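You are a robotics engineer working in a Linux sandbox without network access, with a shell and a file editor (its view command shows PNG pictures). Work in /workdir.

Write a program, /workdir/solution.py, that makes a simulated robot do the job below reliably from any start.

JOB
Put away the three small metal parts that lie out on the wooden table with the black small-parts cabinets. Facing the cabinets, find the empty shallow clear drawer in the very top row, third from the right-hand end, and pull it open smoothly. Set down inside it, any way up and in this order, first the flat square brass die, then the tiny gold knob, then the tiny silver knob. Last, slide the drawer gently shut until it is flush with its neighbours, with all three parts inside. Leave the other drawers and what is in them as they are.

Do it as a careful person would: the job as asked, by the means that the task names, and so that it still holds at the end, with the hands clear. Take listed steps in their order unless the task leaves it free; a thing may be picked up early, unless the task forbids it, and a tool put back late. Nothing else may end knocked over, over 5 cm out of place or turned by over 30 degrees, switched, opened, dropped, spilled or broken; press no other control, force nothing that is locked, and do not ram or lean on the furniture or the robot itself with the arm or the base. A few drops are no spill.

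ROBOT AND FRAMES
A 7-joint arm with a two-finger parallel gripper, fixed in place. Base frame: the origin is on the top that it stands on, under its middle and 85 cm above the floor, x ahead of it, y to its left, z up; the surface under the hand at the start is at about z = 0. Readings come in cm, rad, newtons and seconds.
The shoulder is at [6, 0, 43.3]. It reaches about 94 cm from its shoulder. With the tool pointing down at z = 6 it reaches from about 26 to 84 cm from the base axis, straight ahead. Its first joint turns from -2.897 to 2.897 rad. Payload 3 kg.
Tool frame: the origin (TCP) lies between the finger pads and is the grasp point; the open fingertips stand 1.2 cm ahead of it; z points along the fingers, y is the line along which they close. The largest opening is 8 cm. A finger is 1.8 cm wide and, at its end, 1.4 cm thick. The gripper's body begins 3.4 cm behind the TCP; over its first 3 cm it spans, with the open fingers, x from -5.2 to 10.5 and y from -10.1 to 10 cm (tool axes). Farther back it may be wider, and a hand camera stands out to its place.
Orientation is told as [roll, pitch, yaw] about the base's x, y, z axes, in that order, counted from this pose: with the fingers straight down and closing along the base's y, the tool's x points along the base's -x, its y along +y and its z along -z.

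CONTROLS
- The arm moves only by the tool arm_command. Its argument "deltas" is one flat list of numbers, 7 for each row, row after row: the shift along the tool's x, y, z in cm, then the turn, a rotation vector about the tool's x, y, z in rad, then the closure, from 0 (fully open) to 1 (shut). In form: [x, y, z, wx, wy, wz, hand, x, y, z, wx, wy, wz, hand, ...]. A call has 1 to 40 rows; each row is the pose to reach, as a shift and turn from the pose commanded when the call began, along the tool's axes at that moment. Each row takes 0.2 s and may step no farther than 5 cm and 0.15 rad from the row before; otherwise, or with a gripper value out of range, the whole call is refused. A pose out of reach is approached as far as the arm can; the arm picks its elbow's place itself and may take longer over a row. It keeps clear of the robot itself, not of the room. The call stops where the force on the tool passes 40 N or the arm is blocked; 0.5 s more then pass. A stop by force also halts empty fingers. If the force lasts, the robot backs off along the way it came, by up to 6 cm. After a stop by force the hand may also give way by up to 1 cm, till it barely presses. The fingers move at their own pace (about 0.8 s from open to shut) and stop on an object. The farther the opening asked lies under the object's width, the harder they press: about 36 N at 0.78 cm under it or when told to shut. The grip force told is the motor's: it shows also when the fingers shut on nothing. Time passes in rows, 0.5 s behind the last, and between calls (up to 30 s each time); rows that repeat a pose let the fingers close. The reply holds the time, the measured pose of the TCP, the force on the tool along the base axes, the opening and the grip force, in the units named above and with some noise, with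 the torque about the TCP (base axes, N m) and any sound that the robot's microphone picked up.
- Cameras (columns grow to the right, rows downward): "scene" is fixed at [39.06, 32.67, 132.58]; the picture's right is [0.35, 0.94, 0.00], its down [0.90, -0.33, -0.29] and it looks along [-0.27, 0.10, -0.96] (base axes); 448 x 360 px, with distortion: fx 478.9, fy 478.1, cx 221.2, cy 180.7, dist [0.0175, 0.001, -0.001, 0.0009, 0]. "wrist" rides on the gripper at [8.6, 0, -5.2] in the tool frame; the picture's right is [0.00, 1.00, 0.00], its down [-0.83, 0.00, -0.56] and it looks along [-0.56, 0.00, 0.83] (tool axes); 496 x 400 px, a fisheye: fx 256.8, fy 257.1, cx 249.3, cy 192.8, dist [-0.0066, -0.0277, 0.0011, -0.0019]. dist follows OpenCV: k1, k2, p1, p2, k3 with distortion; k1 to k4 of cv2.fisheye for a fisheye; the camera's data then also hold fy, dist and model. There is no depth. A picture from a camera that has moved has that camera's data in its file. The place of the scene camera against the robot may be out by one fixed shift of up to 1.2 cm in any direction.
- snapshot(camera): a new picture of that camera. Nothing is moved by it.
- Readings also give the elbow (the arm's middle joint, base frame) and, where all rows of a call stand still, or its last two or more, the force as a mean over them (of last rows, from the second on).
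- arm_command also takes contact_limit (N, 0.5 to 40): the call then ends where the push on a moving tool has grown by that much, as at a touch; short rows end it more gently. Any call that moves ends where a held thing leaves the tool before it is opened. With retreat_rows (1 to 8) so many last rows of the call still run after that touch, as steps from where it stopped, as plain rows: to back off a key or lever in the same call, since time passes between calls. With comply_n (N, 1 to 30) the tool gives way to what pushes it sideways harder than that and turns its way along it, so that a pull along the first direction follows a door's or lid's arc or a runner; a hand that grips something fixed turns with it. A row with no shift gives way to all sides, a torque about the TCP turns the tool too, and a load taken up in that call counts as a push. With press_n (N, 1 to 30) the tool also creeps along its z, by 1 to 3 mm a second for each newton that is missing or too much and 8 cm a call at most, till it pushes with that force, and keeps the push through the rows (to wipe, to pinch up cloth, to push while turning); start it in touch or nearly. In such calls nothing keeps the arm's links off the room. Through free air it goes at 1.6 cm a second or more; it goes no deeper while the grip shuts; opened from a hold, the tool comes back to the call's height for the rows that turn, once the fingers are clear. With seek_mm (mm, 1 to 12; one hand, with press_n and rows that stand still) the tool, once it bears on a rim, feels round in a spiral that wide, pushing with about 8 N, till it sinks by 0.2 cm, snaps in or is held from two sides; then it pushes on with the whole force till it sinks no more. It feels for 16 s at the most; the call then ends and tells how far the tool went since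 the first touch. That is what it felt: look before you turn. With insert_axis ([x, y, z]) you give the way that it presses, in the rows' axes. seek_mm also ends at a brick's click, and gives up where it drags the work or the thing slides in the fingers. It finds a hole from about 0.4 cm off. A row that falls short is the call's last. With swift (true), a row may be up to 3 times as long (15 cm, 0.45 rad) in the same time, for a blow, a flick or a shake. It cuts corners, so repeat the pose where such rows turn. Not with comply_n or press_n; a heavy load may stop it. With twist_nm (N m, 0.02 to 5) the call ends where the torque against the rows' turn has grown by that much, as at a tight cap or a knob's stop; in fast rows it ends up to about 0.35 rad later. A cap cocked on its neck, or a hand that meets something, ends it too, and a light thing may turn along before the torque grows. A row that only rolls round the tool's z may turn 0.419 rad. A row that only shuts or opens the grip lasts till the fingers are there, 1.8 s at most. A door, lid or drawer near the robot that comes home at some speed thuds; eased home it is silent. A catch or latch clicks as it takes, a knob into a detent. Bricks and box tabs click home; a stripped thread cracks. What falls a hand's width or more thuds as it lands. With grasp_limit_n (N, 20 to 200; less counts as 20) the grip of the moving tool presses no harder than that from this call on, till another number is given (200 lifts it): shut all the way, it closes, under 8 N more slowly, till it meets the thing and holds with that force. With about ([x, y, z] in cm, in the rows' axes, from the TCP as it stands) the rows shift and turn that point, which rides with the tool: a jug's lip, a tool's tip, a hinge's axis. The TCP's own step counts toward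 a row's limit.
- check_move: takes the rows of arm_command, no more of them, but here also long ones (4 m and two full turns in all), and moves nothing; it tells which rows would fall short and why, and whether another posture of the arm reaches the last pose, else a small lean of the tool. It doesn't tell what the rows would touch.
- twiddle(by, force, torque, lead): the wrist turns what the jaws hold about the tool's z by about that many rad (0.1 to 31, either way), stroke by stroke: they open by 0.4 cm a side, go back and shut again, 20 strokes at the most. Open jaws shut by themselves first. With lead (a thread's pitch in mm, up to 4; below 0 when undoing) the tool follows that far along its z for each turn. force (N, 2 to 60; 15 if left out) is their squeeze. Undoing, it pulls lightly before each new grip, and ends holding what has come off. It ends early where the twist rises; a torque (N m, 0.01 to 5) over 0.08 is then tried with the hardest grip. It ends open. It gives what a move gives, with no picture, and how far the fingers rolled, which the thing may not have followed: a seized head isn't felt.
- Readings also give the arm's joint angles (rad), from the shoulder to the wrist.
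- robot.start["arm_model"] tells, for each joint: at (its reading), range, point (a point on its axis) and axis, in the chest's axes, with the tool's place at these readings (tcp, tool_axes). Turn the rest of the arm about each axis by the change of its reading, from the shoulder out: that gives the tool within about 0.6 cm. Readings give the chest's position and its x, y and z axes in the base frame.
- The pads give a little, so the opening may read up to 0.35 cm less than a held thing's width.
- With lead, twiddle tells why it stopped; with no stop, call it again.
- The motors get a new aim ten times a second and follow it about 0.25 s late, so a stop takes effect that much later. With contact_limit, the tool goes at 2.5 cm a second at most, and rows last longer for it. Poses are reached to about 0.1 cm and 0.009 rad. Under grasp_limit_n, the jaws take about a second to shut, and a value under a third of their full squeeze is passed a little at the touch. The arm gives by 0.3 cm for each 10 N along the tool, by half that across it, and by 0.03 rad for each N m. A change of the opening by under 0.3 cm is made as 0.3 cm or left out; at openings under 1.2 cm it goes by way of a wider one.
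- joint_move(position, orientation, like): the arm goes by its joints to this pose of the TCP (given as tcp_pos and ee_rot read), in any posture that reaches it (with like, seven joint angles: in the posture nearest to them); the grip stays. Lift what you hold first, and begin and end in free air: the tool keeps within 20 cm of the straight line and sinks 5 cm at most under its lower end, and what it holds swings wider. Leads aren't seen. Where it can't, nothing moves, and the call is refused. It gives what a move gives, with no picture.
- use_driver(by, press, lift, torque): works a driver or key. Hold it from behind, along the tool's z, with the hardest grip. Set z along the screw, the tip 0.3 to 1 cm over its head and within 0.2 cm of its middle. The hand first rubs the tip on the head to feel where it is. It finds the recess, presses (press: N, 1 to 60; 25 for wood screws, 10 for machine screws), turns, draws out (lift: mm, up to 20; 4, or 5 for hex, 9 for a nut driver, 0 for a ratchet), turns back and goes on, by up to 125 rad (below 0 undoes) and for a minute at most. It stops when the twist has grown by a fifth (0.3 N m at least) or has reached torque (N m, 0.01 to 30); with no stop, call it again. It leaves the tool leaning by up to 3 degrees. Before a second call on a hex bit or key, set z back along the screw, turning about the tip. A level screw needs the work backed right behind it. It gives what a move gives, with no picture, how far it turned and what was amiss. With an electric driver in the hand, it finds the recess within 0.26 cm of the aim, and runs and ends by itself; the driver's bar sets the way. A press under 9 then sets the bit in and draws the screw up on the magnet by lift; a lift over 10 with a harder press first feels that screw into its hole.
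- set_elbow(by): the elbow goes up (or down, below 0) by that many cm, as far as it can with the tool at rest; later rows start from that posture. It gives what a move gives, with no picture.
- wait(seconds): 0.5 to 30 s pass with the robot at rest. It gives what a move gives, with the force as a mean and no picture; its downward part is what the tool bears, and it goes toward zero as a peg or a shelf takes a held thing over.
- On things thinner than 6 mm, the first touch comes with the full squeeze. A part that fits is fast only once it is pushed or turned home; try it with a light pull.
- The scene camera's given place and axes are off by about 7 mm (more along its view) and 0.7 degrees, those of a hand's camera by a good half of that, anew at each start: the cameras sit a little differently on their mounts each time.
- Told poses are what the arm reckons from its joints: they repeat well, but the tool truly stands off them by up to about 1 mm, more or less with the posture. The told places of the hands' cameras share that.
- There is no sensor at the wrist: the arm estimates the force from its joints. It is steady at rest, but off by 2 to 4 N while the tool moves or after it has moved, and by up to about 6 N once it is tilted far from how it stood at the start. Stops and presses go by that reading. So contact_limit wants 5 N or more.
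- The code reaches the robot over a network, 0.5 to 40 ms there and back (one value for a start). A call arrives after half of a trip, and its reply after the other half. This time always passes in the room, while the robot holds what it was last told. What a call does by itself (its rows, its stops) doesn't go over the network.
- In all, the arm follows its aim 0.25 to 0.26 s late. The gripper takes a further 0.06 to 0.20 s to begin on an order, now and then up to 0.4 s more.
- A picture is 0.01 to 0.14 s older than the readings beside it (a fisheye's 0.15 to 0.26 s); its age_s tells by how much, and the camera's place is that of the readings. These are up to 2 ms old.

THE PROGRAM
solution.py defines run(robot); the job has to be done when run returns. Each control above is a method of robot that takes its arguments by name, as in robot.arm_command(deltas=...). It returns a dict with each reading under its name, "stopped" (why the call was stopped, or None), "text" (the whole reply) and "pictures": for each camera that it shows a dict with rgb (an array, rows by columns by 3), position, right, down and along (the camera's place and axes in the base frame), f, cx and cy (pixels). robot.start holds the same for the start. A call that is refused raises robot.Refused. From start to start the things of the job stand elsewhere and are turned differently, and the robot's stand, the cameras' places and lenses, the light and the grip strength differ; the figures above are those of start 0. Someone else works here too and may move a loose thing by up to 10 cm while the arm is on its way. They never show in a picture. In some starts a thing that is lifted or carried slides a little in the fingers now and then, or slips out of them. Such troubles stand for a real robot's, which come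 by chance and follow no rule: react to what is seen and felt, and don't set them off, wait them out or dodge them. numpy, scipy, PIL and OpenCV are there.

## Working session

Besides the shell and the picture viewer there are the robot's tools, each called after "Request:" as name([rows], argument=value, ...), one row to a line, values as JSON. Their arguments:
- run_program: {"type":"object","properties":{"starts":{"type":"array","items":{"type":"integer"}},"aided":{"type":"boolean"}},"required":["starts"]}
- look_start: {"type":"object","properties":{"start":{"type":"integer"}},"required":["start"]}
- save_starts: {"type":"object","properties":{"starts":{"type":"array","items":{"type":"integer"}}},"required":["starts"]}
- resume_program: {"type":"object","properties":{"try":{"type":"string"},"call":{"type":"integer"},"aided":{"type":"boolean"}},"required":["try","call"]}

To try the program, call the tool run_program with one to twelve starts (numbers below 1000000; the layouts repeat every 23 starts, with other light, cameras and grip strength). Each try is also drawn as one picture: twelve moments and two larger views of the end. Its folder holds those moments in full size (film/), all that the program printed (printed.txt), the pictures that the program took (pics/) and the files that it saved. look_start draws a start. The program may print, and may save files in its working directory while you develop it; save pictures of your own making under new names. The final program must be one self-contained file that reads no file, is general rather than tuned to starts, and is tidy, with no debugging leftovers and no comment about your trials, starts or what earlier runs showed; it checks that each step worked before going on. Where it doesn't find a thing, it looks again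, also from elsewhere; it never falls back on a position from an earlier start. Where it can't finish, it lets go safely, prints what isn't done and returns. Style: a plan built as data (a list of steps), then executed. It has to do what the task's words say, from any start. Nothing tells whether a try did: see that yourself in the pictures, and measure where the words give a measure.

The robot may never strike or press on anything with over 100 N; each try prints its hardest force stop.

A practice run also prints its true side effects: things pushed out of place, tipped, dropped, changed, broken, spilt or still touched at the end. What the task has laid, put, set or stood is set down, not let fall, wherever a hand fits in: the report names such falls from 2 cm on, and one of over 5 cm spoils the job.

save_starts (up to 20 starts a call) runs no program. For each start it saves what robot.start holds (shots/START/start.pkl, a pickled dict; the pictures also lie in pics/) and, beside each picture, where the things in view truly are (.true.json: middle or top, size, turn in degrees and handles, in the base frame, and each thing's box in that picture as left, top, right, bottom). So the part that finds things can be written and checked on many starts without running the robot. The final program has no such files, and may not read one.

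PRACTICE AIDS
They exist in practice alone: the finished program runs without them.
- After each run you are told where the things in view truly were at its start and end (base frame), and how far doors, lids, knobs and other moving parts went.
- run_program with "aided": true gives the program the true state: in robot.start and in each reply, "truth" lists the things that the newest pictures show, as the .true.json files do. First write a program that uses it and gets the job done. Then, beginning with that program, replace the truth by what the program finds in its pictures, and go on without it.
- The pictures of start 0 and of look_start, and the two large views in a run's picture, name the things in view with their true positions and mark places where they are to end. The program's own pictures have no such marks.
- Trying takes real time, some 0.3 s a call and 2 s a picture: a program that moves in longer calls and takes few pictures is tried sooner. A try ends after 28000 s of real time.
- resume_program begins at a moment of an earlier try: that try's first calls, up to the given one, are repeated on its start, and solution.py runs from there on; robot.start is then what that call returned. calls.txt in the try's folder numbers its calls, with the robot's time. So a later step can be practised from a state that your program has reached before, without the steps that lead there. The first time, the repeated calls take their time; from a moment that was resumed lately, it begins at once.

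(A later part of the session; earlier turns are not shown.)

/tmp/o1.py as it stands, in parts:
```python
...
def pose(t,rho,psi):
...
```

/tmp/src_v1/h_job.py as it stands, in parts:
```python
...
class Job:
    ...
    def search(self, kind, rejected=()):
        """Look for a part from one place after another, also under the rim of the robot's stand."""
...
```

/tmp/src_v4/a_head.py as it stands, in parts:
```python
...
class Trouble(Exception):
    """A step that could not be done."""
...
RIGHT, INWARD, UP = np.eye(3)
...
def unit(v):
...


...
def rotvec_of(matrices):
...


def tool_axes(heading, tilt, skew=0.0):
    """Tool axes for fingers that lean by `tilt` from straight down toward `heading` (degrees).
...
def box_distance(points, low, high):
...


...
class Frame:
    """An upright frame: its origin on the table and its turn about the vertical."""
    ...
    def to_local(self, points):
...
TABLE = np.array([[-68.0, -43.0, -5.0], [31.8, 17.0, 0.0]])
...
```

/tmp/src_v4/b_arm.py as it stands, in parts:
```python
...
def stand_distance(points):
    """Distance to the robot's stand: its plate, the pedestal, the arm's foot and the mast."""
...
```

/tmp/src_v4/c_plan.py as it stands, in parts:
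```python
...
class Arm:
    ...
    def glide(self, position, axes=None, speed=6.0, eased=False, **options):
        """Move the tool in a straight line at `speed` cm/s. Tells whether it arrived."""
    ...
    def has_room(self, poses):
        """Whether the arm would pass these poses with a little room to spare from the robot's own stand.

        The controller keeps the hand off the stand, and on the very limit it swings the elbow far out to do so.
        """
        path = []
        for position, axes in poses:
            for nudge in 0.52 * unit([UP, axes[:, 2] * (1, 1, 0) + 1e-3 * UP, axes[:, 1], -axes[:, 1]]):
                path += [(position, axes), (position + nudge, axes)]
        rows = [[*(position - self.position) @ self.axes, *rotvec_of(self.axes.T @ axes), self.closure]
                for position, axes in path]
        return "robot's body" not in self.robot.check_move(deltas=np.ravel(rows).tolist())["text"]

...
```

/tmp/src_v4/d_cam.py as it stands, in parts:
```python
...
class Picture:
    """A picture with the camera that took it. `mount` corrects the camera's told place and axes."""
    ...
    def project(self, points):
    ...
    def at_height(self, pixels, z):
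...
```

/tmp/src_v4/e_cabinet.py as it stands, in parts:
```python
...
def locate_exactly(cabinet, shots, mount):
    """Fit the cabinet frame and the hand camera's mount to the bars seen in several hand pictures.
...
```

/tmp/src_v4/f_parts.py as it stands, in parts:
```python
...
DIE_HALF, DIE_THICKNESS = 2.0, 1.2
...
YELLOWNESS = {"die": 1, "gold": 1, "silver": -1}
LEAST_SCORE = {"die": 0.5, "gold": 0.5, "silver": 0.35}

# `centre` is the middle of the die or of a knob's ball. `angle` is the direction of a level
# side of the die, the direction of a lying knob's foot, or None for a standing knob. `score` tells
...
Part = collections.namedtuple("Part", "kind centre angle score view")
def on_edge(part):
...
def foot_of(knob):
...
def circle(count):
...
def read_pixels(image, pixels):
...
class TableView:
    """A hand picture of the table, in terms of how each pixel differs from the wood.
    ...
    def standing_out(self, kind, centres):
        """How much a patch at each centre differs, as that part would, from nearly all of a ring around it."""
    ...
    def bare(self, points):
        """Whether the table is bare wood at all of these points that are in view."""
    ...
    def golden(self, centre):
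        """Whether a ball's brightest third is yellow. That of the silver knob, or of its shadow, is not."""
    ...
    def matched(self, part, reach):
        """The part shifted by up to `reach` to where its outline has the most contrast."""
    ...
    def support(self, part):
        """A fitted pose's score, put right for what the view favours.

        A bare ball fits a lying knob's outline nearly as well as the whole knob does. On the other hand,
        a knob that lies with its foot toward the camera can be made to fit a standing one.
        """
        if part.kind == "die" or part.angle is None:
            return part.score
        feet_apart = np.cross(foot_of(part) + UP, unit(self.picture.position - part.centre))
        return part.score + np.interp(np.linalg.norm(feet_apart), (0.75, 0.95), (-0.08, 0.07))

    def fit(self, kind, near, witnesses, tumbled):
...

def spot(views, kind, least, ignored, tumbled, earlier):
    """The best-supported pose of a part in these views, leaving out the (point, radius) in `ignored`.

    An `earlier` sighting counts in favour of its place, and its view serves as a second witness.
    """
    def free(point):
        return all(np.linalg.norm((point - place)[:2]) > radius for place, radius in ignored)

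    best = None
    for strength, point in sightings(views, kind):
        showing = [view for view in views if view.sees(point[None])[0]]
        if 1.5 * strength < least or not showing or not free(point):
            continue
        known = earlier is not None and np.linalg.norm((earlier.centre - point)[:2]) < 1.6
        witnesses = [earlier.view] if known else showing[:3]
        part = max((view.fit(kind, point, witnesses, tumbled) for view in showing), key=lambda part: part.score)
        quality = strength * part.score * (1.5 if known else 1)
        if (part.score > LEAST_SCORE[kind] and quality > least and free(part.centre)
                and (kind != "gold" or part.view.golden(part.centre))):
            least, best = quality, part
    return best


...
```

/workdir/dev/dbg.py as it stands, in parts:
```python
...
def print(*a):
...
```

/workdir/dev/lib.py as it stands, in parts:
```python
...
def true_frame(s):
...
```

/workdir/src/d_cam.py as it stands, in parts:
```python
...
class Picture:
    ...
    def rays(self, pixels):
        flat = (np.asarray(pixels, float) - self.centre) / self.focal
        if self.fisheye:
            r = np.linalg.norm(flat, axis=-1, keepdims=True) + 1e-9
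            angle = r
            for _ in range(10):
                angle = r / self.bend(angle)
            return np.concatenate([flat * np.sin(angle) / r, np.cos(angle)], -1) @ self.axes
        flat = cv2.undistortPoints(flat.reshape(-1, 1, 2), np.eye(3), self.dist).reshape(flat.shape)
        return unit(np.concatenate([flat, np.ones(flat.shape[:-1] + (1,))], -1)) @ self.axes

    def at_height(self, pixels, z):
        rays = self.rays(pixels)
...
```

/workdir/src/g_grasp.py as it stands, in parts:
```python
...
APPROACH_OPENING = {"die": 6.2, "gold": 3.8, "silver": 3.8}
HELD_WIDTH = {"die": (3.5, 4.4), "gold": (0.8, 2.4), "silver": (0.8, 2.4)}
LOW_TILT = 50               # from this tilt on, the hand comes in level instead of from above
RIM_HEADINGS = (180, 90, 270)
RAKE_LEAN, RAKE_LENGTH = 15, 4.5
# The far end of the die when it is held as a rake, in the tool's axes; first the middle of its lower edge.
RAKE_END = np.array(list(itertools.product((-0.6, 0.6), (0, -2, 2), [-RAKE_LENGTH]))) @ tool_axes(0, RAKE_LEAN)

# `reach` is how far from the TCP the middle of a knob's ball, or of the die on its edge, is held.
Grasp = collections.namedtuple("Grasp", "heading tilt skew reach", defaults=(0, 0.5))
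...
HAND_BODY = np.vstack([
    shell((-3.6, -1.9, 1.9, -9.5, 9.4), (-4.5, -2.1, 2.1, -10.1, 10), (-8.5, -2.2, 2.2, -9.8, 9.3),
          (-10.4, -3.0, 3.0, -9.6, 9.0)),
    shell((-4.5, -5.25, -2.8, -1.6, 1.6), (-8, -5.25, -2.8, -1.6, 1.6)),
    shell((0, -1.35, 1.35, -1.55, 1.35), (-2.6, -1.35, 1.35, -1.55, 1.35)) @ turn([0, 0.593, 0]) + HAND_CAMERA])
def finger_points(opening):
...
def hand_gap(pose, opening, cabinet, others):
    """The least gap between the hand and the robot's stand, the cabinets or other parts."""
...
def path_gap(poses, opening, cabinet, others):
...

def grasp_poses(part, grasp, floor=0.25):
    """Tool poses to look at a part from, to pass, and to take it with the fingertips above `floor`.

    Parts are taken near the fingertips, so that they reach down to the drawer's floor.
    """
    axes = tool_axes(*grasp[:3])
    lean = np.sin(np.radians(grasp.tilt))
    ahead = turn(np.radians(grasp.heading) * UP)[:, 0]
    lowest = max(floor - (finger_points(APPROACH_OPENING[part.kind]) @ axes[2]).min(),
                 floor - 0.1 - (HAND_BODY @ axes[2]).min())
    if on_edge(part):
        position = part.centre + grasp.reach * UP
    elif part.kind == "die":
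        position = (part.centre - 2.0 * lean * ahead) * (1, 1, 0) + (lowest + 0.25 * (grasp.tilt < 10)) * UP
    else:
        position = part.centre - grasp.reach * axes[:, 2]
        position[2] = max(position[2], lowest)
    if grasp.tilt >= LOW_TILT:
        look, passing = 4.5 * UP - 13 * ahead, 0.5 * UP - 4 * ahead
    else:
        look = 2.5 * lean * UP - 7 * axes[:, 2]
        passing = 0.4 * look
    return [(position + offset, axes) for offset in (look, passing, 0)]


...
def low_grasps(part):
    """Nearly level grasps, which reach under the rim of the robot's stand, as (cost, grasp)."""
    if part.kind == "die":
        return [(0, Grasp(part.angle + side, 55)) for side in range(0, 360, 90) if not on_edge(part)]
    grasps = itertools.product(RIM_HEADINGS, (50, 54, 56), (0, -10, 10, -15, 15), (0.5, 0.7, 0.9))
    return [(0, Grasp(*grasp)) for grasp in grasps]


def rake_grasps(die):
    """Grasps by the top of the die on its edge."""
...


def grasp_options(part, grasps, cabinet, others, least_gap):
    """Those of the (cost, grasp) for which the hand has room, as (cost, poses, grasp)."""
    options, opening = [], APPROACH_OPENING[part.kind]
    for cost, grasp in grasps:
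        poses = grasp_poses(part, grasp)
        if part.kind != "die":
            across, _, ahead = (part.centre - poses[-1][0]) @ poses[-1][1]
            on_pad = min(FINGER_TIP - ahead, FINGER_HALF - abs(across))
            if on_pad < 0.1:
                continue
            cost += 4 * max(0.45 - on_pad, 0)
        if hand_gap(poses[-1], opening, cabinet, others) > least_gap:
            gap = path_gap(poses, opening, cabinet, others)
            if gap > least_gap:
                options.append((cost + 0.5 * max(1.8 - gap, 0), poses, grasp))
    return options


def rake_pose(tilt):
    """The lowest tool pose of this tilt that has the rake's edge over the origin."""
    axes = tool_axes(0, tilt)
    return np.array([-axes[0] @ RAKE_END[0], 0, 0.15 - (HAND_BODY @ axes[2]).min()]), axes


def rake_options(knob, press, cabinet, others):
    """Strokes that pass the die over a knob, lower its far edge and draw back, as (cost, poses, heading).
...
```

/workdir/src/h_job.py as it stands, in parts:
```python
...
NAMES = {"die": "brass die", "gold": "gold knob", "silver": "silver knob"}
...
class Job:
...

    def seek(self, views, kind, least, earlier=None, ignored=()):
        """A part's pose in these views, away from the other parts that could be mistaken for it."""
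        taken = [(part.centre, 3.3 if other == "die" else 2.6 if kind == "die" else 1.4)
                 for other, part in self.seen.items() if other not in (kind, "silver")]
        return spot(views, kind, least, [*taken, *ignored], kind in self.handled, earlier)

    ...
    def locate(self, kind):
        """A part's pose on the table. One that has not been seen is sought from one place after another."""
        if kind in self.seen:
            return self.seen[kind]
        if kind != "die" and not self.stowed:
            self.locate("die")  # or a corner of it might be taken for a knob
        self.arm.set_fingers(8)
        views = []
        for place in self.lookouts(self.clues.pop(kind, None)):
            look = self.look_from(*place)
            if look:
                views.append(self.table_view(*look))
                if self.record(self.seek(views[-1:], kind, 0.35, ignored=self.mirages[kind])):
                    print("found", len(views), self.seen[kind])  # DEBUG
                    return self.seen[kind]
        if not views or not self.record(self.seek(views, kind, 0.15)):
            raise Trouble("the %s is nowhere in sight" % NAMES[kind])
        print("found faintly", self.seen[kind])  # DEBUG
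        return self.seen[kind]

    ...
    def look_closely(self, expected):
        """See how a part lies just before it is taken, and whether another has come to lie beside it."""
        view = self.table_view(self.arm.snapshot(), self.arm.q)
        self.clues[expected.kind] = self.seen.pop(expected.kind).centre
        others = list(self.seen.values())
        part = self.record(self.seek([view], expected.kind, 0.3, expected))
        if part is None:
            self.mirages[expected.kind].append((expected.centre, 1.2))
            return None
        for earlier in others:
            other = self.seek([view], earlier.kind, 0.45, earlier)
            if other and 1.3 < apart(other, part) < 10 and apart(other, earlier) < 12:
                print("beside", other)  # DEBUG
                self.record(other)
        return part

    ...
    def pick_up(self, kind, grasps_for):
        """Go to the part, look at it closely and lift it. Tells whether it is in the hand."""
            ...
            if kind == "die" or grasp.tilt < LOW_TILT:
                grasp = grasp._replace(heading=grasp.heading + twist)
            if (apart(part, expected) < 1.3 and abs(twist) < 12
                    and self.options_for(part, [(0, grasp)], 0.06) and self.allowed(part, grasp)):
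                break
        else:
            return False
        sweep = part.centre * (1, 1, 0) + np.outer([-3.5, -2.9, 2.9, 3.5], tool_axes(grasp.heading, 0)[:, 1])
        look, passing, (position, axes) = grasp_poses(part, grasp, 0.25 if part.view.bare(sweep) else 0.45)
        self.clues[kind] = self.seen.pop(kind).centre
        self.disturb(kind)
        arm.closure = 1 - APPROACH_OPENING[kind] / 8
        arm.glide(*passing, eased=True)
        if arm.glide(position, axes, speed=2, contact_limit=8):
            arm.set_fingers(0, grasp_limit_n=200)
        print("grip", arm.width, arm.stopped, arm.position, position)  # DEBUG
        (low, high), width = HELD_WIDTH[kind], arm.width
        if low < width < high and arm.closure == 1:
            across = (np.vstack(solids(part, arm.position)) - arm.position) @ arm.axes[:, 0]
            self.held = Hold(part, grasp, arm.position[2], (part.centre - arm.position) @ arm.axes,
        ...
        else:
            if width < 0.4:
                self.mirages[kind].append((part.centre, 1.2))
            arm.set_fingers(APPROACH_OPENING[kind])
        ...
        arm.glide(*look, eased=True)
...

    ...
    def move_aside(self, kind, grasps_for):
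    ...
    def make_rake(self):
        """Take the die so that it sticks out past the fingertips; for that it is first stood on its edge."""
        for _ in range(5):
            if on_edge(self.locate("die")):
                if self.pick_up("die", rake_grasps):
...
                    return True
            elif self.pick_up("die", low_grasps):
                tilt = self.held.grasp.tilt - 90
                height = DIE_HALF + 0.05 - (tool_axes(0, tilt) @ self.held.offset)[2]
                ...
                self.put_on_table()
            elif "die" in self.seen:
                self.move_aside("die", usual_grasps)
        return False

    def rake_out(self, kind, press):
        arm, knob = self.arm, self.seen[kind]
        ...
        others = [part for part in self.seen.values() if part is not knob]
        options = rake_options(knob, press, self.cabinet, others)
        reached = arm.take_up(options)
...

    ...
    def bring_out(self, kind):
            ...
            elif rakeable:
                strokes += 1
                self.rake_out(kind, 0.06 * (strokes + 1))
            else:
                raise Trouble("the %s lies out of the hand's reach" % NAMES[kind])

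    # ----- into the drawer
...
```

Request:
resume_program(try="039_start158", call=15, aided=true)

```text
start 158: the program ran to its end; ended at 349 s after 288 calls; force stops 1, the hardest at 40 N; side effects: none; picture: runs/042_start158/film.png
truly, at the start (base frame, cm): third top second small parts cabinet drawer middle [30.2, 39.5, 54.9], slid to 0.0 (shut 0.0, open 12.5); brass die middle [29.4, -2.2, 0.6], turned 44.0 degrees; lid knob middle [54.1, 11.9, 1.1], turned 64.0 degrees; third top third small parts cabinet drawer middle [39.9, 39.5, 54.9], slid to 0.0 (shut 0.0, open 12.5); third top right small parts cabinet drawer middle [49.6, 39.5, 54.9], slid to 0.0 (shut 0.0, open 12.5)
truly, at the end (base frame, cm): third top second small parts cabinet drawer middle [30.2, 39.5, 54.9], slid to 0.0 (shut 0.0, open 12.5); brass die middle [29.3, -3.0, 0.6], turned 45.0 degrees; lid knob middle [8.4, 10.0, 1.1], turned 174.0 degrees; lid knob middle [54.1, 11.9, 1.1], turned 64.0 degrees; satin lining middle [51.7, 0.7, 0.1], its own corners [[59.1, 7.5, 0.1], [45.3, 7.9, 0.1], [44.5, -5.9, 0.1], [58.3, -6.2, 0.2]], 100% lying open; third second small parts cabinet drawer middle [30.2, 39.5, 10.2], slid to 0.0 (shut 0.0, open 12.5); bottom second small parts cabinet drawer middle [30.2, 39.5, 2.9], slid to 0.0 (shut 0.0, open 12.5); third left small parts cabinet drawer middle [20.5, 39.5, 10.2], slid to 0.0 (shut 0.0, open 12.5); second second small parts cabinet drawer middle [30.2, 39.5, 17.5], slid to 0.0 (shut 0.0, open 12.5); third third small parts cabinet drawer middle [39.9, 39.5, 10.2], slid to 0.0 (shut 0.0, open 12.5); bottom left small parts cabinet drawer middle [20.5, 39.5, 2.9], slid to 0.0 (shut 0.0, open 12.5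); bottom third small parts cabinet drawer middle [39.9, 39.5, 2.9], slid to 0.0 (shut 0.0, open 12.5); second left small parts cabinet drawer middle [20.5, 39.5, 17.5], slid to 0.0 (shut 0.0, open 12.5); second third small parts cabinet drawer middle [39.9, 39.5, 17.5], slid to 0.0 (shut 0.0, open 12.5)
truly, parts that move: third top second small parts cabinet drawer slides from 0 (shut) to 125 (open) mm: 0 at the start, 0 to 0 on the way, 0 at the end; third top third small parts cabinet drawer slides from 0 (shut) to 125 (open) mm: 0 at the start, 0 to 0 on the way, 0 at the end; third top right small parts cabinet drawer slides from 0 (shut) to 125 (open) mm: 0 at the start, 0 to 0 on the way, 0 at the end; top right small parts cabinet drawer slides from 0 (shut) to 125 (open) mm: 0 at the start, 0 to 0 on the way, 0 at the end; top third small parts cabinet drawer slides from 0 (shut) to 125 (open) mm: 0 at the start, 0 to 0 on the way, 0 at the end; second right small parts cabinet drawer slides from 0 (shut) to 125 (open) mm: 0 at the start, 0 to 0 on the way, 0 at the end; second third small parts cabinet drawer slides from 0 (shut) to 125 (open) mm: 0 at the start, 0 to 0 on the way, 0 at the end; third bottom right small parts cabinet drawer slides from 0 (shut) to 125 (open) mm: 0 at the start, 0 to 0 on the way, 0 at the end
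```

```bash
cd /workdir; grep -v "^see" runs/042*/log.txt | sed 's/| knob[^|]*//g; s/F \[[^]]*\]//' | cut -c1-150
```

```text
--- grip 55 1.87 tcp [30.57 -1.09  1.89] tilt 55.2 w 3.97  |  die [29.4 -2.3  0.6] tilt 0 in tool [-0.1  -0.05  2.12] z [0.0, 1.2] 
up tcp [30.62 -1.1   6.32] tilt 54.9 w 3.97  |  die [29.5 -2.3  5. ] tilt 0 in tool [-0.14 -0.09  2.1 ] z [4.4, 5.6] 
back tcp [30.59 -1.05  6.33] tilt 55.3 w 3.97  |  die [29.4 -2.2  5. ] tilt 0 in tool [-0.15  0.    2.12] z [4.4, 5.6] 
--- grip 50 1.58 tcp [30.29 -1.4   1.59] tilt 50.2 w 3.97  |  die [29.4 -2.3  0.6] tilt 0 in tool [ 0.05 -0.03  1.61] z [0.0, 1.2] 
up tcp [30.3  -1.41  6.09] tilt 49.9 w 3.97  |  die [29.4 -2.3  5.1] tilt 0 in tool [ 0.06 -0.02  1.61] z [4.5, 5.7] 
back tcp [30.36 -1.44  6.14] tilt 50.1 w 3.97  |  die [29.5 -2.4  5.1] tilt 1 in tool [ 0.03 -0.08  1.65] z [4.5, 5.8] 
--- grip 33 1.75 tcp [30.3  -1.52  1.77] tilt 33.1 w 3.97  |  die [29.5 -2.4  0.6] tilt 0 in tool [ 0.35 -0.07  1.63] z [0.0, 1.2] 
up tcp [30.23 -1.51  6.24] tilt 32.9 w 3.97  |  die [29.4 -2.3  5.1] tilt 0 in tool [0.34 0.01 1.58] z [4.5, 5.7] 
back tcp [30.3  -1.49  6.22] tilt 32.7 w 3.97  |  die [29.5 -2.3  5. ] tilt 0 in tool [ 0.3  -0.02  1.64] z [4.4, 5.7] 
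--- grip 33 1.60 tcp [29.77 -2.02  1.61] tilt 32.9 w 3.97  |  die [29.4 -2.4  0.6] tilt 0 in tool [-0.1  -0.02  1.14] z [0.0, 1.2] 
up tcp [29.89 -1.98  6.08] tilt 33.3 w 3.97  |  die [29.5 -2.4  5.1] tilt 1 in tool [-0.06 -0.03  1.13] z [4.5, 5.7] 
back tcp [29.85 -2.    6.13] tilt 33.1 w 3.97  |  die [29.5 -2.4  5. ] tilt 4 in tool [-0.17 -0.04  1.24] z [4.2, 5.7] 
  ! 106.7 stopped in row 9: the force on the tool changed by as much as was asked; the commanded pose now lies on the row's line, as far along as the 
--- grip 55 1.87 tcp [30.64 -1.16  1.89] tilt 54.9 w 3.97  |  die [29.4 -2.4  0.6] tilt 0 in tool [-0.05 -0.02  2.18] z [0.0, 1.2] 
up tcp [30.74 -1.3   6.32] tilt 54.9 w 3.97  |  die [29.5 -2.5  5. ] tilt 0 in tool [-0.09 -0.01  2.17] z [4.4, 5.7] 
back tcp [30.74 -1.27  6.39] tilt 54.9 w 3.97  |  die [29.5 -2.5  5.1] tilt 0 in tool [-0.05 -0.02  2.17] z [4.5, 5.7] 
--- grip 50 1.58 tcp [30.34 -1.59  1.62] tilt 50.0 w 3.97  |  die [29.4 -2.5  0.6] tilt 0 in tool [0.06 0.   1.66] z [0.0, 1.2] 
up tcp [30.32 -1.57  6.02] tilt 50.0 w 3.97  |  die [29.4 -2.5  5. ] tilt 0 in tool [ 0.06 -0.03  1.66] z [4.4, 5.6] 
back tcp [30.31 -1.59  6.14] tilt 49.9 w 3.97  |  die [29.4 -2.5  5.1] tilt 0 in tool [ 0.03 -0.02  1.65] z [4.5, 5.7] 
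--- grip 33 1.75 tcp [30.31 -1.68  1.79] tilt 33.1 w 3.97  |  die [29.5 -2.6  0.6] tilt 0 in tool [ 0.37 -0.1   1.66] z [0.0, 1.2] 
up tcp [30.28 -1.84  6.19] tilt 32.9 w 3.97  |  die [29.4 -2.7  5. ] tilt 0 in tool [ 0.39 -0.    1.67] z [4.4, 5.6] 
  ! 164.8 stopped in row 6: the held thing left the tool; the commanded pose is now the measured one [30.29 -1.73  6.25] 0.0
back tcp [30.29 -1.71  6.25] tilt 33.0 w 0.00  |  die [29.4 -2.4  0.6] tilt 0 in tool [-2.14  0.13  5.35] z [0.0, 1.2] 
  ! 168.1 stopped in row 9: the force on the tool passed its limit at 40 N (the readings are from after the stop); the commanded pose is now the measu
--- grip 33 1.60 tcp [29.84 -1.87  1.59] tilt 32.9 w 3.97  |  die [29.3 -2.4  0.6] tilt 0 in tool [0.1  0.03 1.24] z [0.0, 1.2] 
up tcp [29.8  -1.85  6.14] tilt 32.9 w 3.97  |  die [29.3 -2.4  5.1] tilt 0 in tool [ 0.06 -0.02  1.28] z [4.5, 5.7] 
back tcp [29.8  -1.84  6.09] tilt 32.9 w 3.97  |  die [29.3 -2.4  5.1] tilt 0 in tool [ 0.09 -0.03  1.24] z [4.5, 5.7] 
--- grip 55 1.87 tcp [30.54 -1.26  1.86] tilt 54.8 w 3.97  |  die [29.4 -2.5  0.6] tilt 0 in tool [-0.06 -0.03  2.1 ] z [0.0, 1.2] 
up tcp [30.55 -1.21  6.37] tilt 55.2 w 3.97  |  die [29.4 -2.4  5.1] tilt 0 in tool [-0.1  -0.01  2.08] z [4.5, 5.7] 
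back tcp [30.58 -1.24  6.4 ] tilt 54.5 w 3.97  |  die [29.4 -2.5  5.1] tilt 0 in tool [-0.06 -0.02  2.16] z [4.5, 5.7] 
--- grip 50 1.58 tcp [30.22 -1.53  1.63] tilt 50.0 w 3.97  |  die [29.3 -2.5  0.6] tilt 0 in tool [ 0.07 -0.01  1.69] z [0.0, 1.2] 
up tcp [30.27 -1.63  6.  ] tilt 49.9 w 3.97  |  die [29.4 -2.6  4.8] tilt 5 in tool [-0.08 -0.06  1.77] z [4.1, 5.6] 
back tcp [30.21 -1.58  6.11] tilt 49.7 w 3.97  |  die [29.3 -2.5  5. ] tilt 5 in tool [-0.01  0.02  1.7 ] z [4.2, 5.7] 
  ! 230.6 stopped in row 9: the force on the tool changed by as much as was asked; the commanded pose now lies on the row's line, as far along as the 
--- grip 33 1.75 tcp [30.06 -1.66  1.78] tilt 33.1 w 3.97  |  die [29.2 -2.6  0.6] tilt 0 in tool [ 0.42 -0.03  1.68] z [0.0, 1.2] 
  ! 243.6 stopped in row 5: the held thing left the tool; the commanded pose is now the measured one [30.01 -1.71  5.66] 0.27
up tcp [30.01 -1.71  5.66] tilt 33.0 w 0.00  |  die [29.3 -2.6  0.6] tilt 0 in tool [-1.81 -0.1   4.86] z [0.0, 1.2] 
--- grip 33 1.60 tcp [29.74 -2.14  1.6 ] tilt 32.5 w 3.97  |  die [29.3 -2.6  0.6] tilt 0 in tool [-0.   -0.02  1.19] z [0.0, 1.2] 
up tcp [29.72 -2.16  6.08] tilt 33.4 w 3.97  |  die [29.2 -2.7  5.1] tilt 1 in tool [ 0.09 -0.01  1.23] z [4.4, 5.7] 
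back tcp [29.63 -2.13  6.  ] tilt 33.1 w 3.97  |  die [29.2 -2.7  5. ] tilt 1 in tool [ 0.05 -0.11  1.22] z [4.4, 5.6] 
--- grip 55 1.87 tcp [30.58 -1.48  1.91] tilt 55.0 w 3.97  |  die [29.4 -2.7  0.6] tilt 0 in tool [-0.1  -0.03  2.14] z [0.0, 1.2] 
up tcp [30.54 -1.62  6.36] tilt 55.0 w 3.97  |  die [29.4 -2.9  5.1] tilt 0 in tool [-0.05 -0.1   2.12] z [4.5, 5.7] 
back tcp [30.56 -1.54  6.44] tilt 54.9 w 3.97  |  die [29.4 -2.8  5.1] tilt 0 in tool [-0.11 -0.06  2.17] z [4.5, 5.7] 
--- grip 50 1.58 tcp [30.33 -1.79  1.6 ] tilt 50.0 w 3.97  |  die [29.4 -2.8  0.6] tilt 0 in tool [ 0.11 -0.05  1.69] z [0.0, 1.2] 
up tcp [30.29 -1.97  6.12] tilt 50.1 w 3.97  |  die [29.3 -3.   5.1] tilt 0 in tool [ 0.13 -0.03  1.75] z [4.5, 5.7] 
back tcp [30.38 -1.84  6.08] tilt 49.8 w 3.97  |  die [29.5 -2.9  5.1] tilt 0 in tool [ 0.14 -0.11  1.68] z [4.5, 5.7] 
--- grip 33 1.75 tcp [30.15 -2.14  1.73] tilt 32.8 w 3.97  |  die [29.4 -3.   0.6] tilt 0 in tool [ 0.35 -0.08  1.57] z [0.0, 1.2] 
up tcp [30.   -2.12  6.3 ] tilt 32.8 w 3.97  |  die [29.3 -2.9  5.2] tilt 0 in tool [ 0.28 -0.06  1.49] z [4.6, 5.8] 
back tcp [30.12 -2.17  6.23] tilt 32.8 w 3.97  |  die [29.4 -3.   5.1] tilt 0 in tool [ 0.31 -0.08  1.54] z [4.5, 5.7] 
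--- grip 33 1.60 tcp [29.74 -2.41  1.63] tilt 32.9 w 3.97  |  die [29.3 -2.9  0.6] tilt 0 in tool [-0.01 -0.04  1.22] z [0.0, 1.2] 
up tcp [29.68 -2.49  6.1 ] tilt 32.9 w 3.97  |  die [29.3 -3.   5.1] tilt 0 in tool [-0.01 -0.09  1.18] z [4.5, 5.7] 
back tcp [29.73 -2.44  6.09] tilt 33.3 w 3.97  |  die [29.3 -2.9  5.1] tilt 0 in tool [-0.02 -0.02  1.17] z [4.5, 5.7] 
```

```bash
cd /workdir/dev; cat > t10.py <<'EOF'
from lib import *
import re
def load(run):
    S=pickle.load(open(f'/workdir/runs/{run}/shots.pkl','rb')); T=open(f'/workdir/runs/{run}/log.txt').read().split('\n')
    m=[l for l in T if l.startswith('refit')][0]; a,b=[np.array(x.split(),float) for x in re.findall(r'\[([^\]]*)\]',m)]
    F=Frame(*a)
    try: F=Frame(a[0],a[1],true_frame(int(run.split('start')[1])%23).pose[2])
    except Exception as e: pass
    mount=locate_exactly(F,[s[0] for s in S[:5]],np.zeros(6))
    return S,T,mount[0],mount[1]
if __name__=='__main__':
  for run,kind,idx,pt in (('039_start158','gold',[15,16,17,18,19,20,26,27,28,29,33],(10.2,10.1,1.45)),('039_start181','gold',[10,17,26,29],(7.6,9.9,1.45)),('039_start140','silver',[5,16,24,25,27,28,29],(9,11.7,1.45))):
    S,T,F,m=load(run)
    for i in idx:
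        v=TableView(Picture(S[i][0],m),S[i][1],F); px=v.picture.project(np.array(pt))
        f=lambda z,a: v.matched(v.matched(Part(kind,v.picture.at_height(px,z),a,0,v),1.5),0.15)
        st=f(1.45,None); ly=max((f(.75,a) for a in range(0,360,20)),key=lambda p:p.score)
        print(run[-3:],i,'elev %.2f'%unit(v.picture.position-np.array(pt))[2],'stand %.2f'%st.score,st.centre[:2],'lie %.2f'%ly.score,ly.centre[:2],ly.angle)
EOF
python3 t10.py; cat > t11.py <<'EOF'
from t10 import *
for run in sorted(glob.glob('/workdir/runs/039*')+glob.glob('/workdir/runs/032_start1[34]5')):
    run=run.split('/')[-1]; S,T,F,m=load(run); out=[]
    for i,s in enumerate(S):
        nxt=S[i+1][3] if i+1<len(S) else 9999
        if s[3]>=len(T) or nxt==s[3] or not re.match(r"(found|close).*kind='die'",T[s[3]]): continue
        c=np.array([float(x) for x in re.search(r'array\(\[([^\]]*)',T[s[3]])[1].split(',')]); sc=float(re.search(r'float32\(([\d.]+)',T[s[3]])[1])
        v=TableView(Picture(s[0],m),s[1],F)
        scale=v.picture.focal[0]/np.linalg.norm(c-v.picture.position); rings=np.vstack([0.15*circle(4),0.35*circle(10),0.55*circle(16)])
        y,l=read_pixels(v.looks,v.picture.project(c)+scale*rings).T
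        st=v.standing_out('die',c[None]*(1,1,0)+UP)[0]
        out.append('%s%.2f/%.2f/%.2f'%('F:' if c[0]<14 and c[2]>1 else '',sc,st,np.median(y[l.argsort()[-10:]])))
    print(run,' '.join(out))
EOF
python3 t11.py
```

```text
158 15 elev 0.60 stand 0.79 [10.41 10.17] lie 0.78 [ 9.62 10.16] 0
158 16 elev 0.74 stand 0.75 [10.54 10.22] lie 0.69 [ 9.82 10.25] 0
158 17 elev 0.57 stand 0.79 [10.57 10.06] lie 0.79 [ 9.82 10.06] 0
158 18 elev 0.74 stand 0.75 [10.59 10.21] lie 0.69 [ 9.84 10.23] 0
158 19 elev 0.73 stand 0.64 [10.47 10.27] lie 0.59 [ 9.83 10.3 ] 0
158 20 elev 0.57 stand 0.76 [10.44 10.04] lie 0.74 [ 9.89 10.02] 0
158 26 elev 0.57 stand 0.77 [10.57 10.03] lie 0.81 [ 9.87 10.09] 0
158 27 elev 0.74 stand 0.70 [10.52 10.25] lie 0.65 [ 9.77 10.29] 0
158 28 elev 0.72 stand 0.71 [10.39 10.22] lie 0.69 [ 9.65 10.24] 0
158 29 elev 0.57 stand 0.81 [10.59 10.04] lie 0.82 [ 9.85 10.04] 0
158 33 elev 0.56 stand 0.72 [10.53  9.91] lie 0.75 [ 9.83 10.08] 0
181 10 elev 0.56 stand 0.72 [8.07 9.53] lie 0.71 [7.15 9.56] 0
181 17 elev 0.57 stand 0.75 [7.77 9.87] lie 0.80 [8.34 9.87] 200
181 26 elev 0.56 stand 0.73 [7.36 9.62] lie 0.78 [6.51 9.6 ] 0
181 29 elev 0.57 stand 0.66 [7.49 9.81] lie 0.75 [ 6.62 10.01] 340
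140 5 elev 0.58 stand 0.72 [ 8.85 11.66] lie 0.69 [ 8.39 11.73] 0
140 16 elev 0.59 stand 0.68 [ 9.32 11.74] lie 0.68 [ 8.38 11.8 ] 0
140 24 elev 0.58 stand 0.68 [ 9.13 11.68] lie 0.67 [ 8.61 11.69] 0
140 25 elev 0.57 stand 0.73 [ 9.31 11.74] lie 0.74 [ 9.92 11.75] 180
140 27 elev 0.58 stand 0.69 [ 8.98 11.9 ] lie 0.65 [ 8.48 11.86] 0
140 28 elev 0.58 stand 0.80 [ 9.02 11.74] lie 0.72 [ 8.43 11.81] 0
140 29 elev 0.59 stand 0.70 [ 9.23 11.78] lie 0.67 [ 8.39 11.74] 0
032_start135 0.88/1.11/0.58 0.88/1.65/1.84 0.84/1.57/1.51 0.92/0.54/0.20 0.84/0.00/0.00 0.83/0.00/0.01 0.76/0.00/-0.04 0.89/0.64/0.06 0.83/0.04/0.88 0.93/0.00/0.02
032_start145 0.72/0.84/0.67 0.67/1.00/0.95 0.51/0.00/0.11 0.81/1.34/1.56 0.73/1.06/0.85 0.86/0.88/0.66
039_start126 0.88/0.77/0.52
039_start135 0.89/1.09/0.54 0.90/1.05/0.62 0.90/1.09/0.57 0.91/1.14/0.60 0.88/1.19/0.53 F:0.59/1.24/0.99
039_start140 0.89/1.00/0.64 0.87/1.15/0.51 0.91/1.01/0.56 0.90/0.96/0.55 0.86/1.32/1.55 0.79/1.30/1.48 0.90/1.74/1.65 0.87/1.67/1.64 0.89/1.71/1.65 0.87/1.59/1.56 0.84/1.50/1.43 F:0.55/0.90/0.73
039_start158 0.81/0.86/0.43 0.78/1.51/1.63 0.80/1.41/1.24 0.78/1.64/1.66 0.80/1.42/1.27 0.85/1.67/1.62 0.61/0.55/0.22 0.83/1.68/1.56 0.62/0.80/0.56 F:0.51/0.80/0.98
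039_start168 0.64/0.76/0.66 0.84/1.44/1.58 0.75/1.25/1.17 0.85/1.69/1.60 0.87/1.62/1.49 0.78/1.15/1.12
039_start181 0.82/0.86/0.49 0.83/1.38/1.65 0.74/1.34/1.38 0.85/1.72/1.65 0.53/0.00/0.11 0.90/1.89/1.90 0.53/0.55/0.31 0.82/1.44/1.67 0.74/1.05/0.84 0.88/1.01/0.72 0.61/0.87/0.72 0.88/0.93/0.62 0.63/0.85/0.76 0.89/0.88/0.51 0.81/0.78/0.46 0.83/1.45/1.64 0.74/0.94/1.51 0.88/1.03/0.70 0.89/0.98/0.62 0.89/0.95/0.69
```

```bash
cd /workdir; cat > /tmp/e2.py <<'EOF'
import sys; sys.path.insert(0,'dev'); from ed import sub
# ---- perception
sub('f_parts.py','''LEAST_SCORE = {"die": 0.5, "gold": 0.5, "silver": 0.35}
''','''LEAST_SCORE = {"die": 0.5, "gold": 0.5, "silver": 0.35}
LEAST_EDGE_SCORE = 0.66     # for the die on its edge, which any strip of shade resembles
''')
sub('f_parts.py','''        A bare ball fits a lying knob's outline nearly as well as the whole knob does. On the other hand,
        a knob that lies with its foot toward the camera can be made to fit a standing one.
        """
        if part.kind == "die" or part.angle is None:
            return part.score
        feet_apart = np.cross(foot_of(part) + UP, unit(self.picture.position - part.centre))
        return part.score + np.interp(np.linalg.norm(feet_apart), (0.75, 0.95), (-0.08, 0.07))
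''','''        From above, a bare ball fits a lying knob's outline nearly as well as the whole knob does. On the other
        hand, a lying knob can be made to fit a standing one that is seen from low down or from its foot's side.
        """
        if part.kind == "die" or part.angle is None:
            return part.score
        sight = unit(self.picture.position - part.centre)
        feet_apart = np.interp(np.linalg.norm(np.cross(foot_of(part) + UP, sight)), (0.75, 0.95), (0, 1))
        return part.score - 0.08 + 0.15 * feet_apart * np.interp(sight[2], (0.75, 0.8), (0, 1))
''')
sub('f_parts.py','''def spot(views, kind, least, ignored, tumbled, earlier):
    """The best-supported pose of a part in these views, leaving out the (point, radius) in `ignored`.

    An `earlier` sighting counts in favour of its place, and its view serves as a second witness.
    """''','''def spot(views, kind, least, ignored, doubted, tumbled, earlier):
    """The best-supported pose of a part in these views, leaving out the (point, radius) in `ignored`.

    Each point in `doubted` counts against its place. An `earlier` sighting counts in favour of its place,
    and its view serves as a second witness.
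    """''')
sub('f_parts.py','''        quality = strength * part.score * (1.5 if known else 1)
        if (part.score > LEAST_SCORE[kind] and quality > least and free(part.centre)
                and (kind != "gold" or part.view.golden(part.centre))):
''','''        doubts = sum(np.linalg.norm((part.centre - place)[:2]) < 1.4 for place in doubted)
        quality = strength * part.score * (1.5 if known else 0.5 ** doubts)
        if (part.score > (LEAST_EDGE_SCORE if on_edge(part) else LEAST_SCORE[kind]) and quality > least
                and free(part.centre) and (kind != "gold" or part.view.golden(part.centre))):
''')
sub('h_job.py','''    def seek(self, views, kind, least, earlier=None, ignored=()):''','''    def seek(self, views, kind, least, earlier=None):''')
sub('h_job.py','''spot(views, kind, least, [*taken, *ignored], kind in self.handled, earlier)''','''spot(views, kind, least, taken, self.mirages[kind], kind in self.handled, earlier)''')
sub('h_job.py','''kind, 0.35, ignored=self.mirages[kind])):''','''kind, 0.35)):''')
sub('h_job.py','''.append((expected.centre, 1.2))''','''.append(expected.centre)''')
sub('h_job.py','''.append((part.centre, 1.2))''','''.append(part.centre)''')
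sub('h_job.py','''            else:
                raise Trouble("the %s lies out of the hand's reach" % NAMES[kind])''','''            else:
                self.mirages[kind].append(self.seen.pop(kind).centre)
                raise Trouble("the %s lies out of the hand's reach" % NAMES[kind])''')
# ---- grasps
sub('g_grasp.py','''LOW_TILT = 50 ''','''TIP_HEIGHT = {"die": 0.13, "gold": 0.25, "silver": 0.25}    # of the fingertips over the table
LOW_TILT = 51 ''')
sub('g_grasp.py','''RAKE_LEAN, RAKE_LENGTH = 15, 4.5
# The far end of the die when it is held as a rake, in the tool's axes; first the middle of its lower edge.
RAKE_END = np.array(list(itertools.product((-0.6, 0.6), (0, -2, 2), [-RAKE_LENGTH]))) @ tool_axes(0, RAKE_LEAN)
''','''# The far end of the die when it is held as a rake, in the tool's axes; first the middle of its lower edge.
RAKE_LENGTH = 4.35
RAKE_END = np.array(list(itertools.product((-0.6, 0.6), (0, -2, 2), [RAKE_LENGTH])))
''')
sub('g_grasp.py','''def grasp_poses(part, grasp, floor=0.25):
    """Tool poses to look at a part from, to pass, and to take it with the fingertips above `floor`.
''','''def grasp_poses(part, grasp, floor=0.0):
    """Tool poses to look at a part from, to pass, and to take it with the fingertips just above `floor`.
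''')
sub('g_grasp.py','''    lowest = max(floor - (finger_points(APPROACH_OPENING[part.kind]) @ axes[2]).min(),
                 floor - 0.1 - (HAND_BODY @ axes[2]).min())
''','''    lowest = floor + max(TIP_HEIGHT[part.kind] - (finger_points(APPROACH_OPENING[part.kind]) @ axes[2]).min(),
                         0.15 - (HAND_BODY @ axes[2]).min())
''')
sub('g_grasp.py','(lowest + 0.25 * (grasp.tilt < 10))','(lowest + 0.3 * (grasp.tilt < 10))')
sub('g_grasp.py','RIM_HEADINGS, (50, 54, 56)','RIM_HEADINGS, (LOW_TILT, 54, 56)')
sub('g_grasp.py','''def rake_grasps(die):
    """Grasps by the top of the die on its edge."""
    return [(0, Grasp(die.angle + side, RAKE_LEAN, 0, RAKE_LENGTH - DIE_HALF)) for side in (90, 270)]
''','''def tipping_grasps(die):
    """Grasps of the flat die that lean far enough for it to be stood on its edge."""
    return [(0, Grasp(die.angle + side, 50)) for side in range(0, 360, 90) if not on_edge(die)]


def rake_grasps(die):
    """Grasps by the top of the die on its edge."""
    return [(0, Grasp(die.angle + side, 0, 0, RAKE_LENGTH - DIE_HALF)) for side in (90, 270) if on_edge(die)]
''')
sub('g_grasp.py','''                options.append((cost + 0.5 * max(1.8 - gap, 0), poses, grasp))
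''','''                inside = -box_distance(cabinet.to_local(poses[0][0])[:2], TABLE[0, :2], TABLE[1, :2])
                options.append((cost + 0.5 * max(1.8 - gap, 0) + 0.1 * max(10 - inside, 0), poses, grasp))
''')
s=open('src/g_grasp.py').read()
s=s[:s.index('def rake_pose')]+'''def rake_options(knob, effort, cabinet, others):
    """Strokes that pass the die over a knob, lower its far edge and draw back, as (cost, poses, heading).

    The hand skims the table, so its tilt sets the height of that edge: well below the ball's top, and lower
    with each degree of `effort`. The edge goes as far `past` the ball's middle as there is room for.
    """
    level, hooked = tool_axes(0, 80), tool_axes(0, max((71 if knob.angle is None else 67.5) - effort, 66.5))
    high, low = (0.15 - (HAND_BODY @ axes[2]).min() for axes in (level, hooked))
    options = []
    for heading, past, y in itertools.product(RIM_HEADINGS, np.arange(1.6, 0.15, -0.1), (0, -0.6, 0.6, -1.2, 1.2)):
        x = past - hooked[0] @ RAKE_END[0]
        poses = Frame(*knob.centre[:2], np.radians(heading)).poses([
            ((-17, 0, 8.5), level), ((-9, y, high + 0.3), level), ((x - 0.15, y, high), level), ((x, y, low), hooked),
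            ((x - 8, y, low), hooked), ((x - 8, y, high + 0.5), level), ((-17, 0, 8.5), level)])
        end_gap = min(stand_distance(RAKE_END @ axes.T + position).min() for position, axes in poses[2:4])
        if min(end_gap, hand_gap(poses[3], 4, cabinet, others)) > 0.25 and path_gap(poses, 4, cabinet, others) > 0.25:
            options.append((0.3 * abs(y) - 3 * past, poses, heading))
    return sorted(options, key=lambda option: option[0])
'''
open('src/g_grasp.py','w').write(s)
# ---- job
sub('h_job.py','0.25 if part.view.bare(sweep) else 0.45)','0 if part.view.bare(sweep) else 0.25)')
sub('h_job.py','''        if arm.glide(position, axes, speed=2, contact_limit=8):
''','''        arm.glide(position, axes, speed=2, contact_limit=8)
        if np.linalg.norm(arm.position - position) < 0.3:
''')
sub('h_job.py','''        for _ in range(5):
            if on_edge(self.locate("die")):
                if self.pick_up("die", rake_grasps):
                    self.held = self.held._replace(grasp=Grasp(0, 60), height=3.45)
                    return True
            elif self.pick_up("die", low_grasps):
''','''        for _ in range(10):
            upright = on_edge(self.locate("die"))
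            if upright and self.pick_up("die", rake_grasps):
                self.held = self.held._replace(grasp=Grasp(0, 55), height=2.4)  # to be laid down flat again
                return True
            if not upright and self.pick_up("die", tipping_grasps):
''')
sub('h_job.py','''            elif "die" in self.seen:
                self.move_aside("die", usual_grasps)''','''            elif "die" in self.seen and on_edge(self.seen["die"]) == upright:
                self.move_aside("die", usual_grasps)''')
sub('h_job.py','def rake_out(self, kind, press):','def rake_out(self, kind, effort):')
sub('h_job.py','rake_options(knob, press, self.cabinet, others)','rake_options(knob, effort, self.cabinet, others)')
sub('h_job.py','''                strokes += 1
                self.rake_out(kind, 0.06 * (strokes + 1))''','''                self.rake_out(kind, 2 * strokes)
                strokes += 1''')
sub('c_plan.py','''        path = []
        for position, axes in poses:
            for nudge in 0.52 * unit([UP, axes[:, 2] * (1, 1, 0) + 1e-3 * UP, axes[:, 1], -axes[:, 1]]):
                path += [(position, axes), (position + nudge, axes)]
        rows = [[*(position - self.position) @ self.axes, *rotvec_of(self.axes.T @ axes), self.closure]
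                for position, axes in path]
''','''        nudges = 0.5 * np.vstack([np.eye(3), -np.eye(3)])
        rows = [[*(position + shift - self.position) @ self.axes, *rotvec_of(self.axes.T @ axes), self.closure]
                for position, axes in poses for nudge in nudges for shift in (0, nudge)]
''')
EOF
python3 /tmp/e2.py; dev/mk.sh; sed -i 's/0.12,F/0,F/' /tmp/t.py; python3 /tmp/t.py; cd dev; python3 - <<'EOF'
from lib import *
for t in (-40,-35): print(t,(HAND_BODY@tool_axes(0,t)[2]).min())
d=Part('die',np.array([30,0,.6]),0,1,None)
for t in(0,20,33,45,50,55): print(t,[p for p,a in grasp_poses(d,Grasp(0,t))])
EOF
```

```text
(8.4, 10, 1.45) 13 0.16
   -2.04 180 [11.52 11.2   3.65] 71.0 [ 7.6  11.2   1.67] 0.33 0.33
   -1.92 180 [11.62 10.6   3.65] 71.0 [ 7.7  10.6   1.67] 0.38 0.38
   -1.74 180 [11.62 11.2   3.65] 71.0 [ 7.7  11.2   1.67] 0.38 0.38
   -0.24 180 [12.12 11.2   3.65] 71.0 [ 8.2  11.2   1.67] 0.63 0.63
(8.75, 9.9, 0.75) 20 0.19
   -3.24 180 [11.34 11.1   3.28] 67.5 [ 7.55 11.1   1.06] 0.3 0.3
   -2.94 180 [11.44 11.1   3.28] 67.5 [ 7.65 11.1   1.06] 0.32 0.32
   -2.64 180 [11.54 11.1   3.28] 67.5 [ 7.75 11.1   1.06] 0.34 0.34
   -0.24 180 [12.34 11.1   3.28] 67.5 [ 8.55 11.1   1.06] 0.8 0.8
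(10.2, 10, 0.75) 62 0.4
   -4.8 180 [12.39 10.    3.28] 67.5 [ 8.6  10.    1.06] 0.83 0.83
   -4.62 180 [12.39 10.6   3.28] 67.5 [ 8.6  10.6   1.06] 0.83 0.83
   -4.5 180 [12.49 10.    3.28] 67.5 [ 8.7  10.    1.06] 0.91 0.91
   -0.24 180 [13.79  8.8   3.28] 67.5 [10.    8.8   1.06] 2.07 1.44
(11.5, 4, 0.75) 1 0.1
   -0.24 180 [15.09  5.2   3.28] 67.5 [11.3   5.2   1.06] 1.52 1.52
   -0.24 180 [15.09  5.2   3.28] 67.5 [11.3   5.2   1.06] 1.52 1.52
(11.9, 0, 1.45) 5 0.12
   -0.6 180 [15.62 -0.    3.65] 71.0 [11.7   0.    1.67] 2.06 1.77
   -0.42 180 [15.62  0.6   3.65] 71.0 [11.7   0.6   1.67] 2.06 1.77
   -0.42 180 [15.62 -0.6   3.65] 71.0 [11.7  -0.6   1.67] 2.06 1.77
   -0.24 180 [15.62 -1.2   3.65] 71.0 [11.7  -1.2   1.67] 2.06 1.77
(9, -9, 1.45) 20 0.19
   -2.34 180 [ 12.02 -10.2    3.65] 71.0 [  8.1  -10.2    1.67] 0.56 0.56
   -2.34 90 [ 10.2  -12.02   3.65] 71.0 [10.2  -8.1   1.67] 1.36 1.21
   -2.04 180 [ 12.12 -10.2    3.65] 71.0 [  8.2  -10.2    1.67] 0.63 0.63
   -0.24 90 [ 10.2  -12.72   3.65] 71.0 [10.2  -8.8   1.67] 1.91 1.38
(2, 15, 1.45) 0 0.19
-40 -2.8420922292134385
-35 -1.9333008931815066
0 [array([30.  ,  0.  ,  8.63]), array([30.  ,  0.  ,  4.43]), array([30.  ,  0.  ,  1.63])]
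20 [array([26.92,  0.  ,  9.  ]), array([28.36,  0.  ,  4.54]), array([29.32,  0.  ,  1.57])]
33 [array([25.1 ,  0.  ,  8.86]), array([27.39,  0.  ,  4.52]), array([28.91,  0.  ,  1.63])]
45 [array([23.64,  0.  ,  8.33]), array([26.61,  0.  ,  4.3 ]), array([28.59,  0.  ,  1.61])]
50 [array([23.11,  0.  ,  8.01]), array([26.32,  0.  ,  4.16]), array([28.47,  0.  ,  1.59])]
55 [array([15.36,  0.  ,  6.37]), array([24.36,  0.  ,  2.37]), array([28.36,  0.  ,  1.87])]
```

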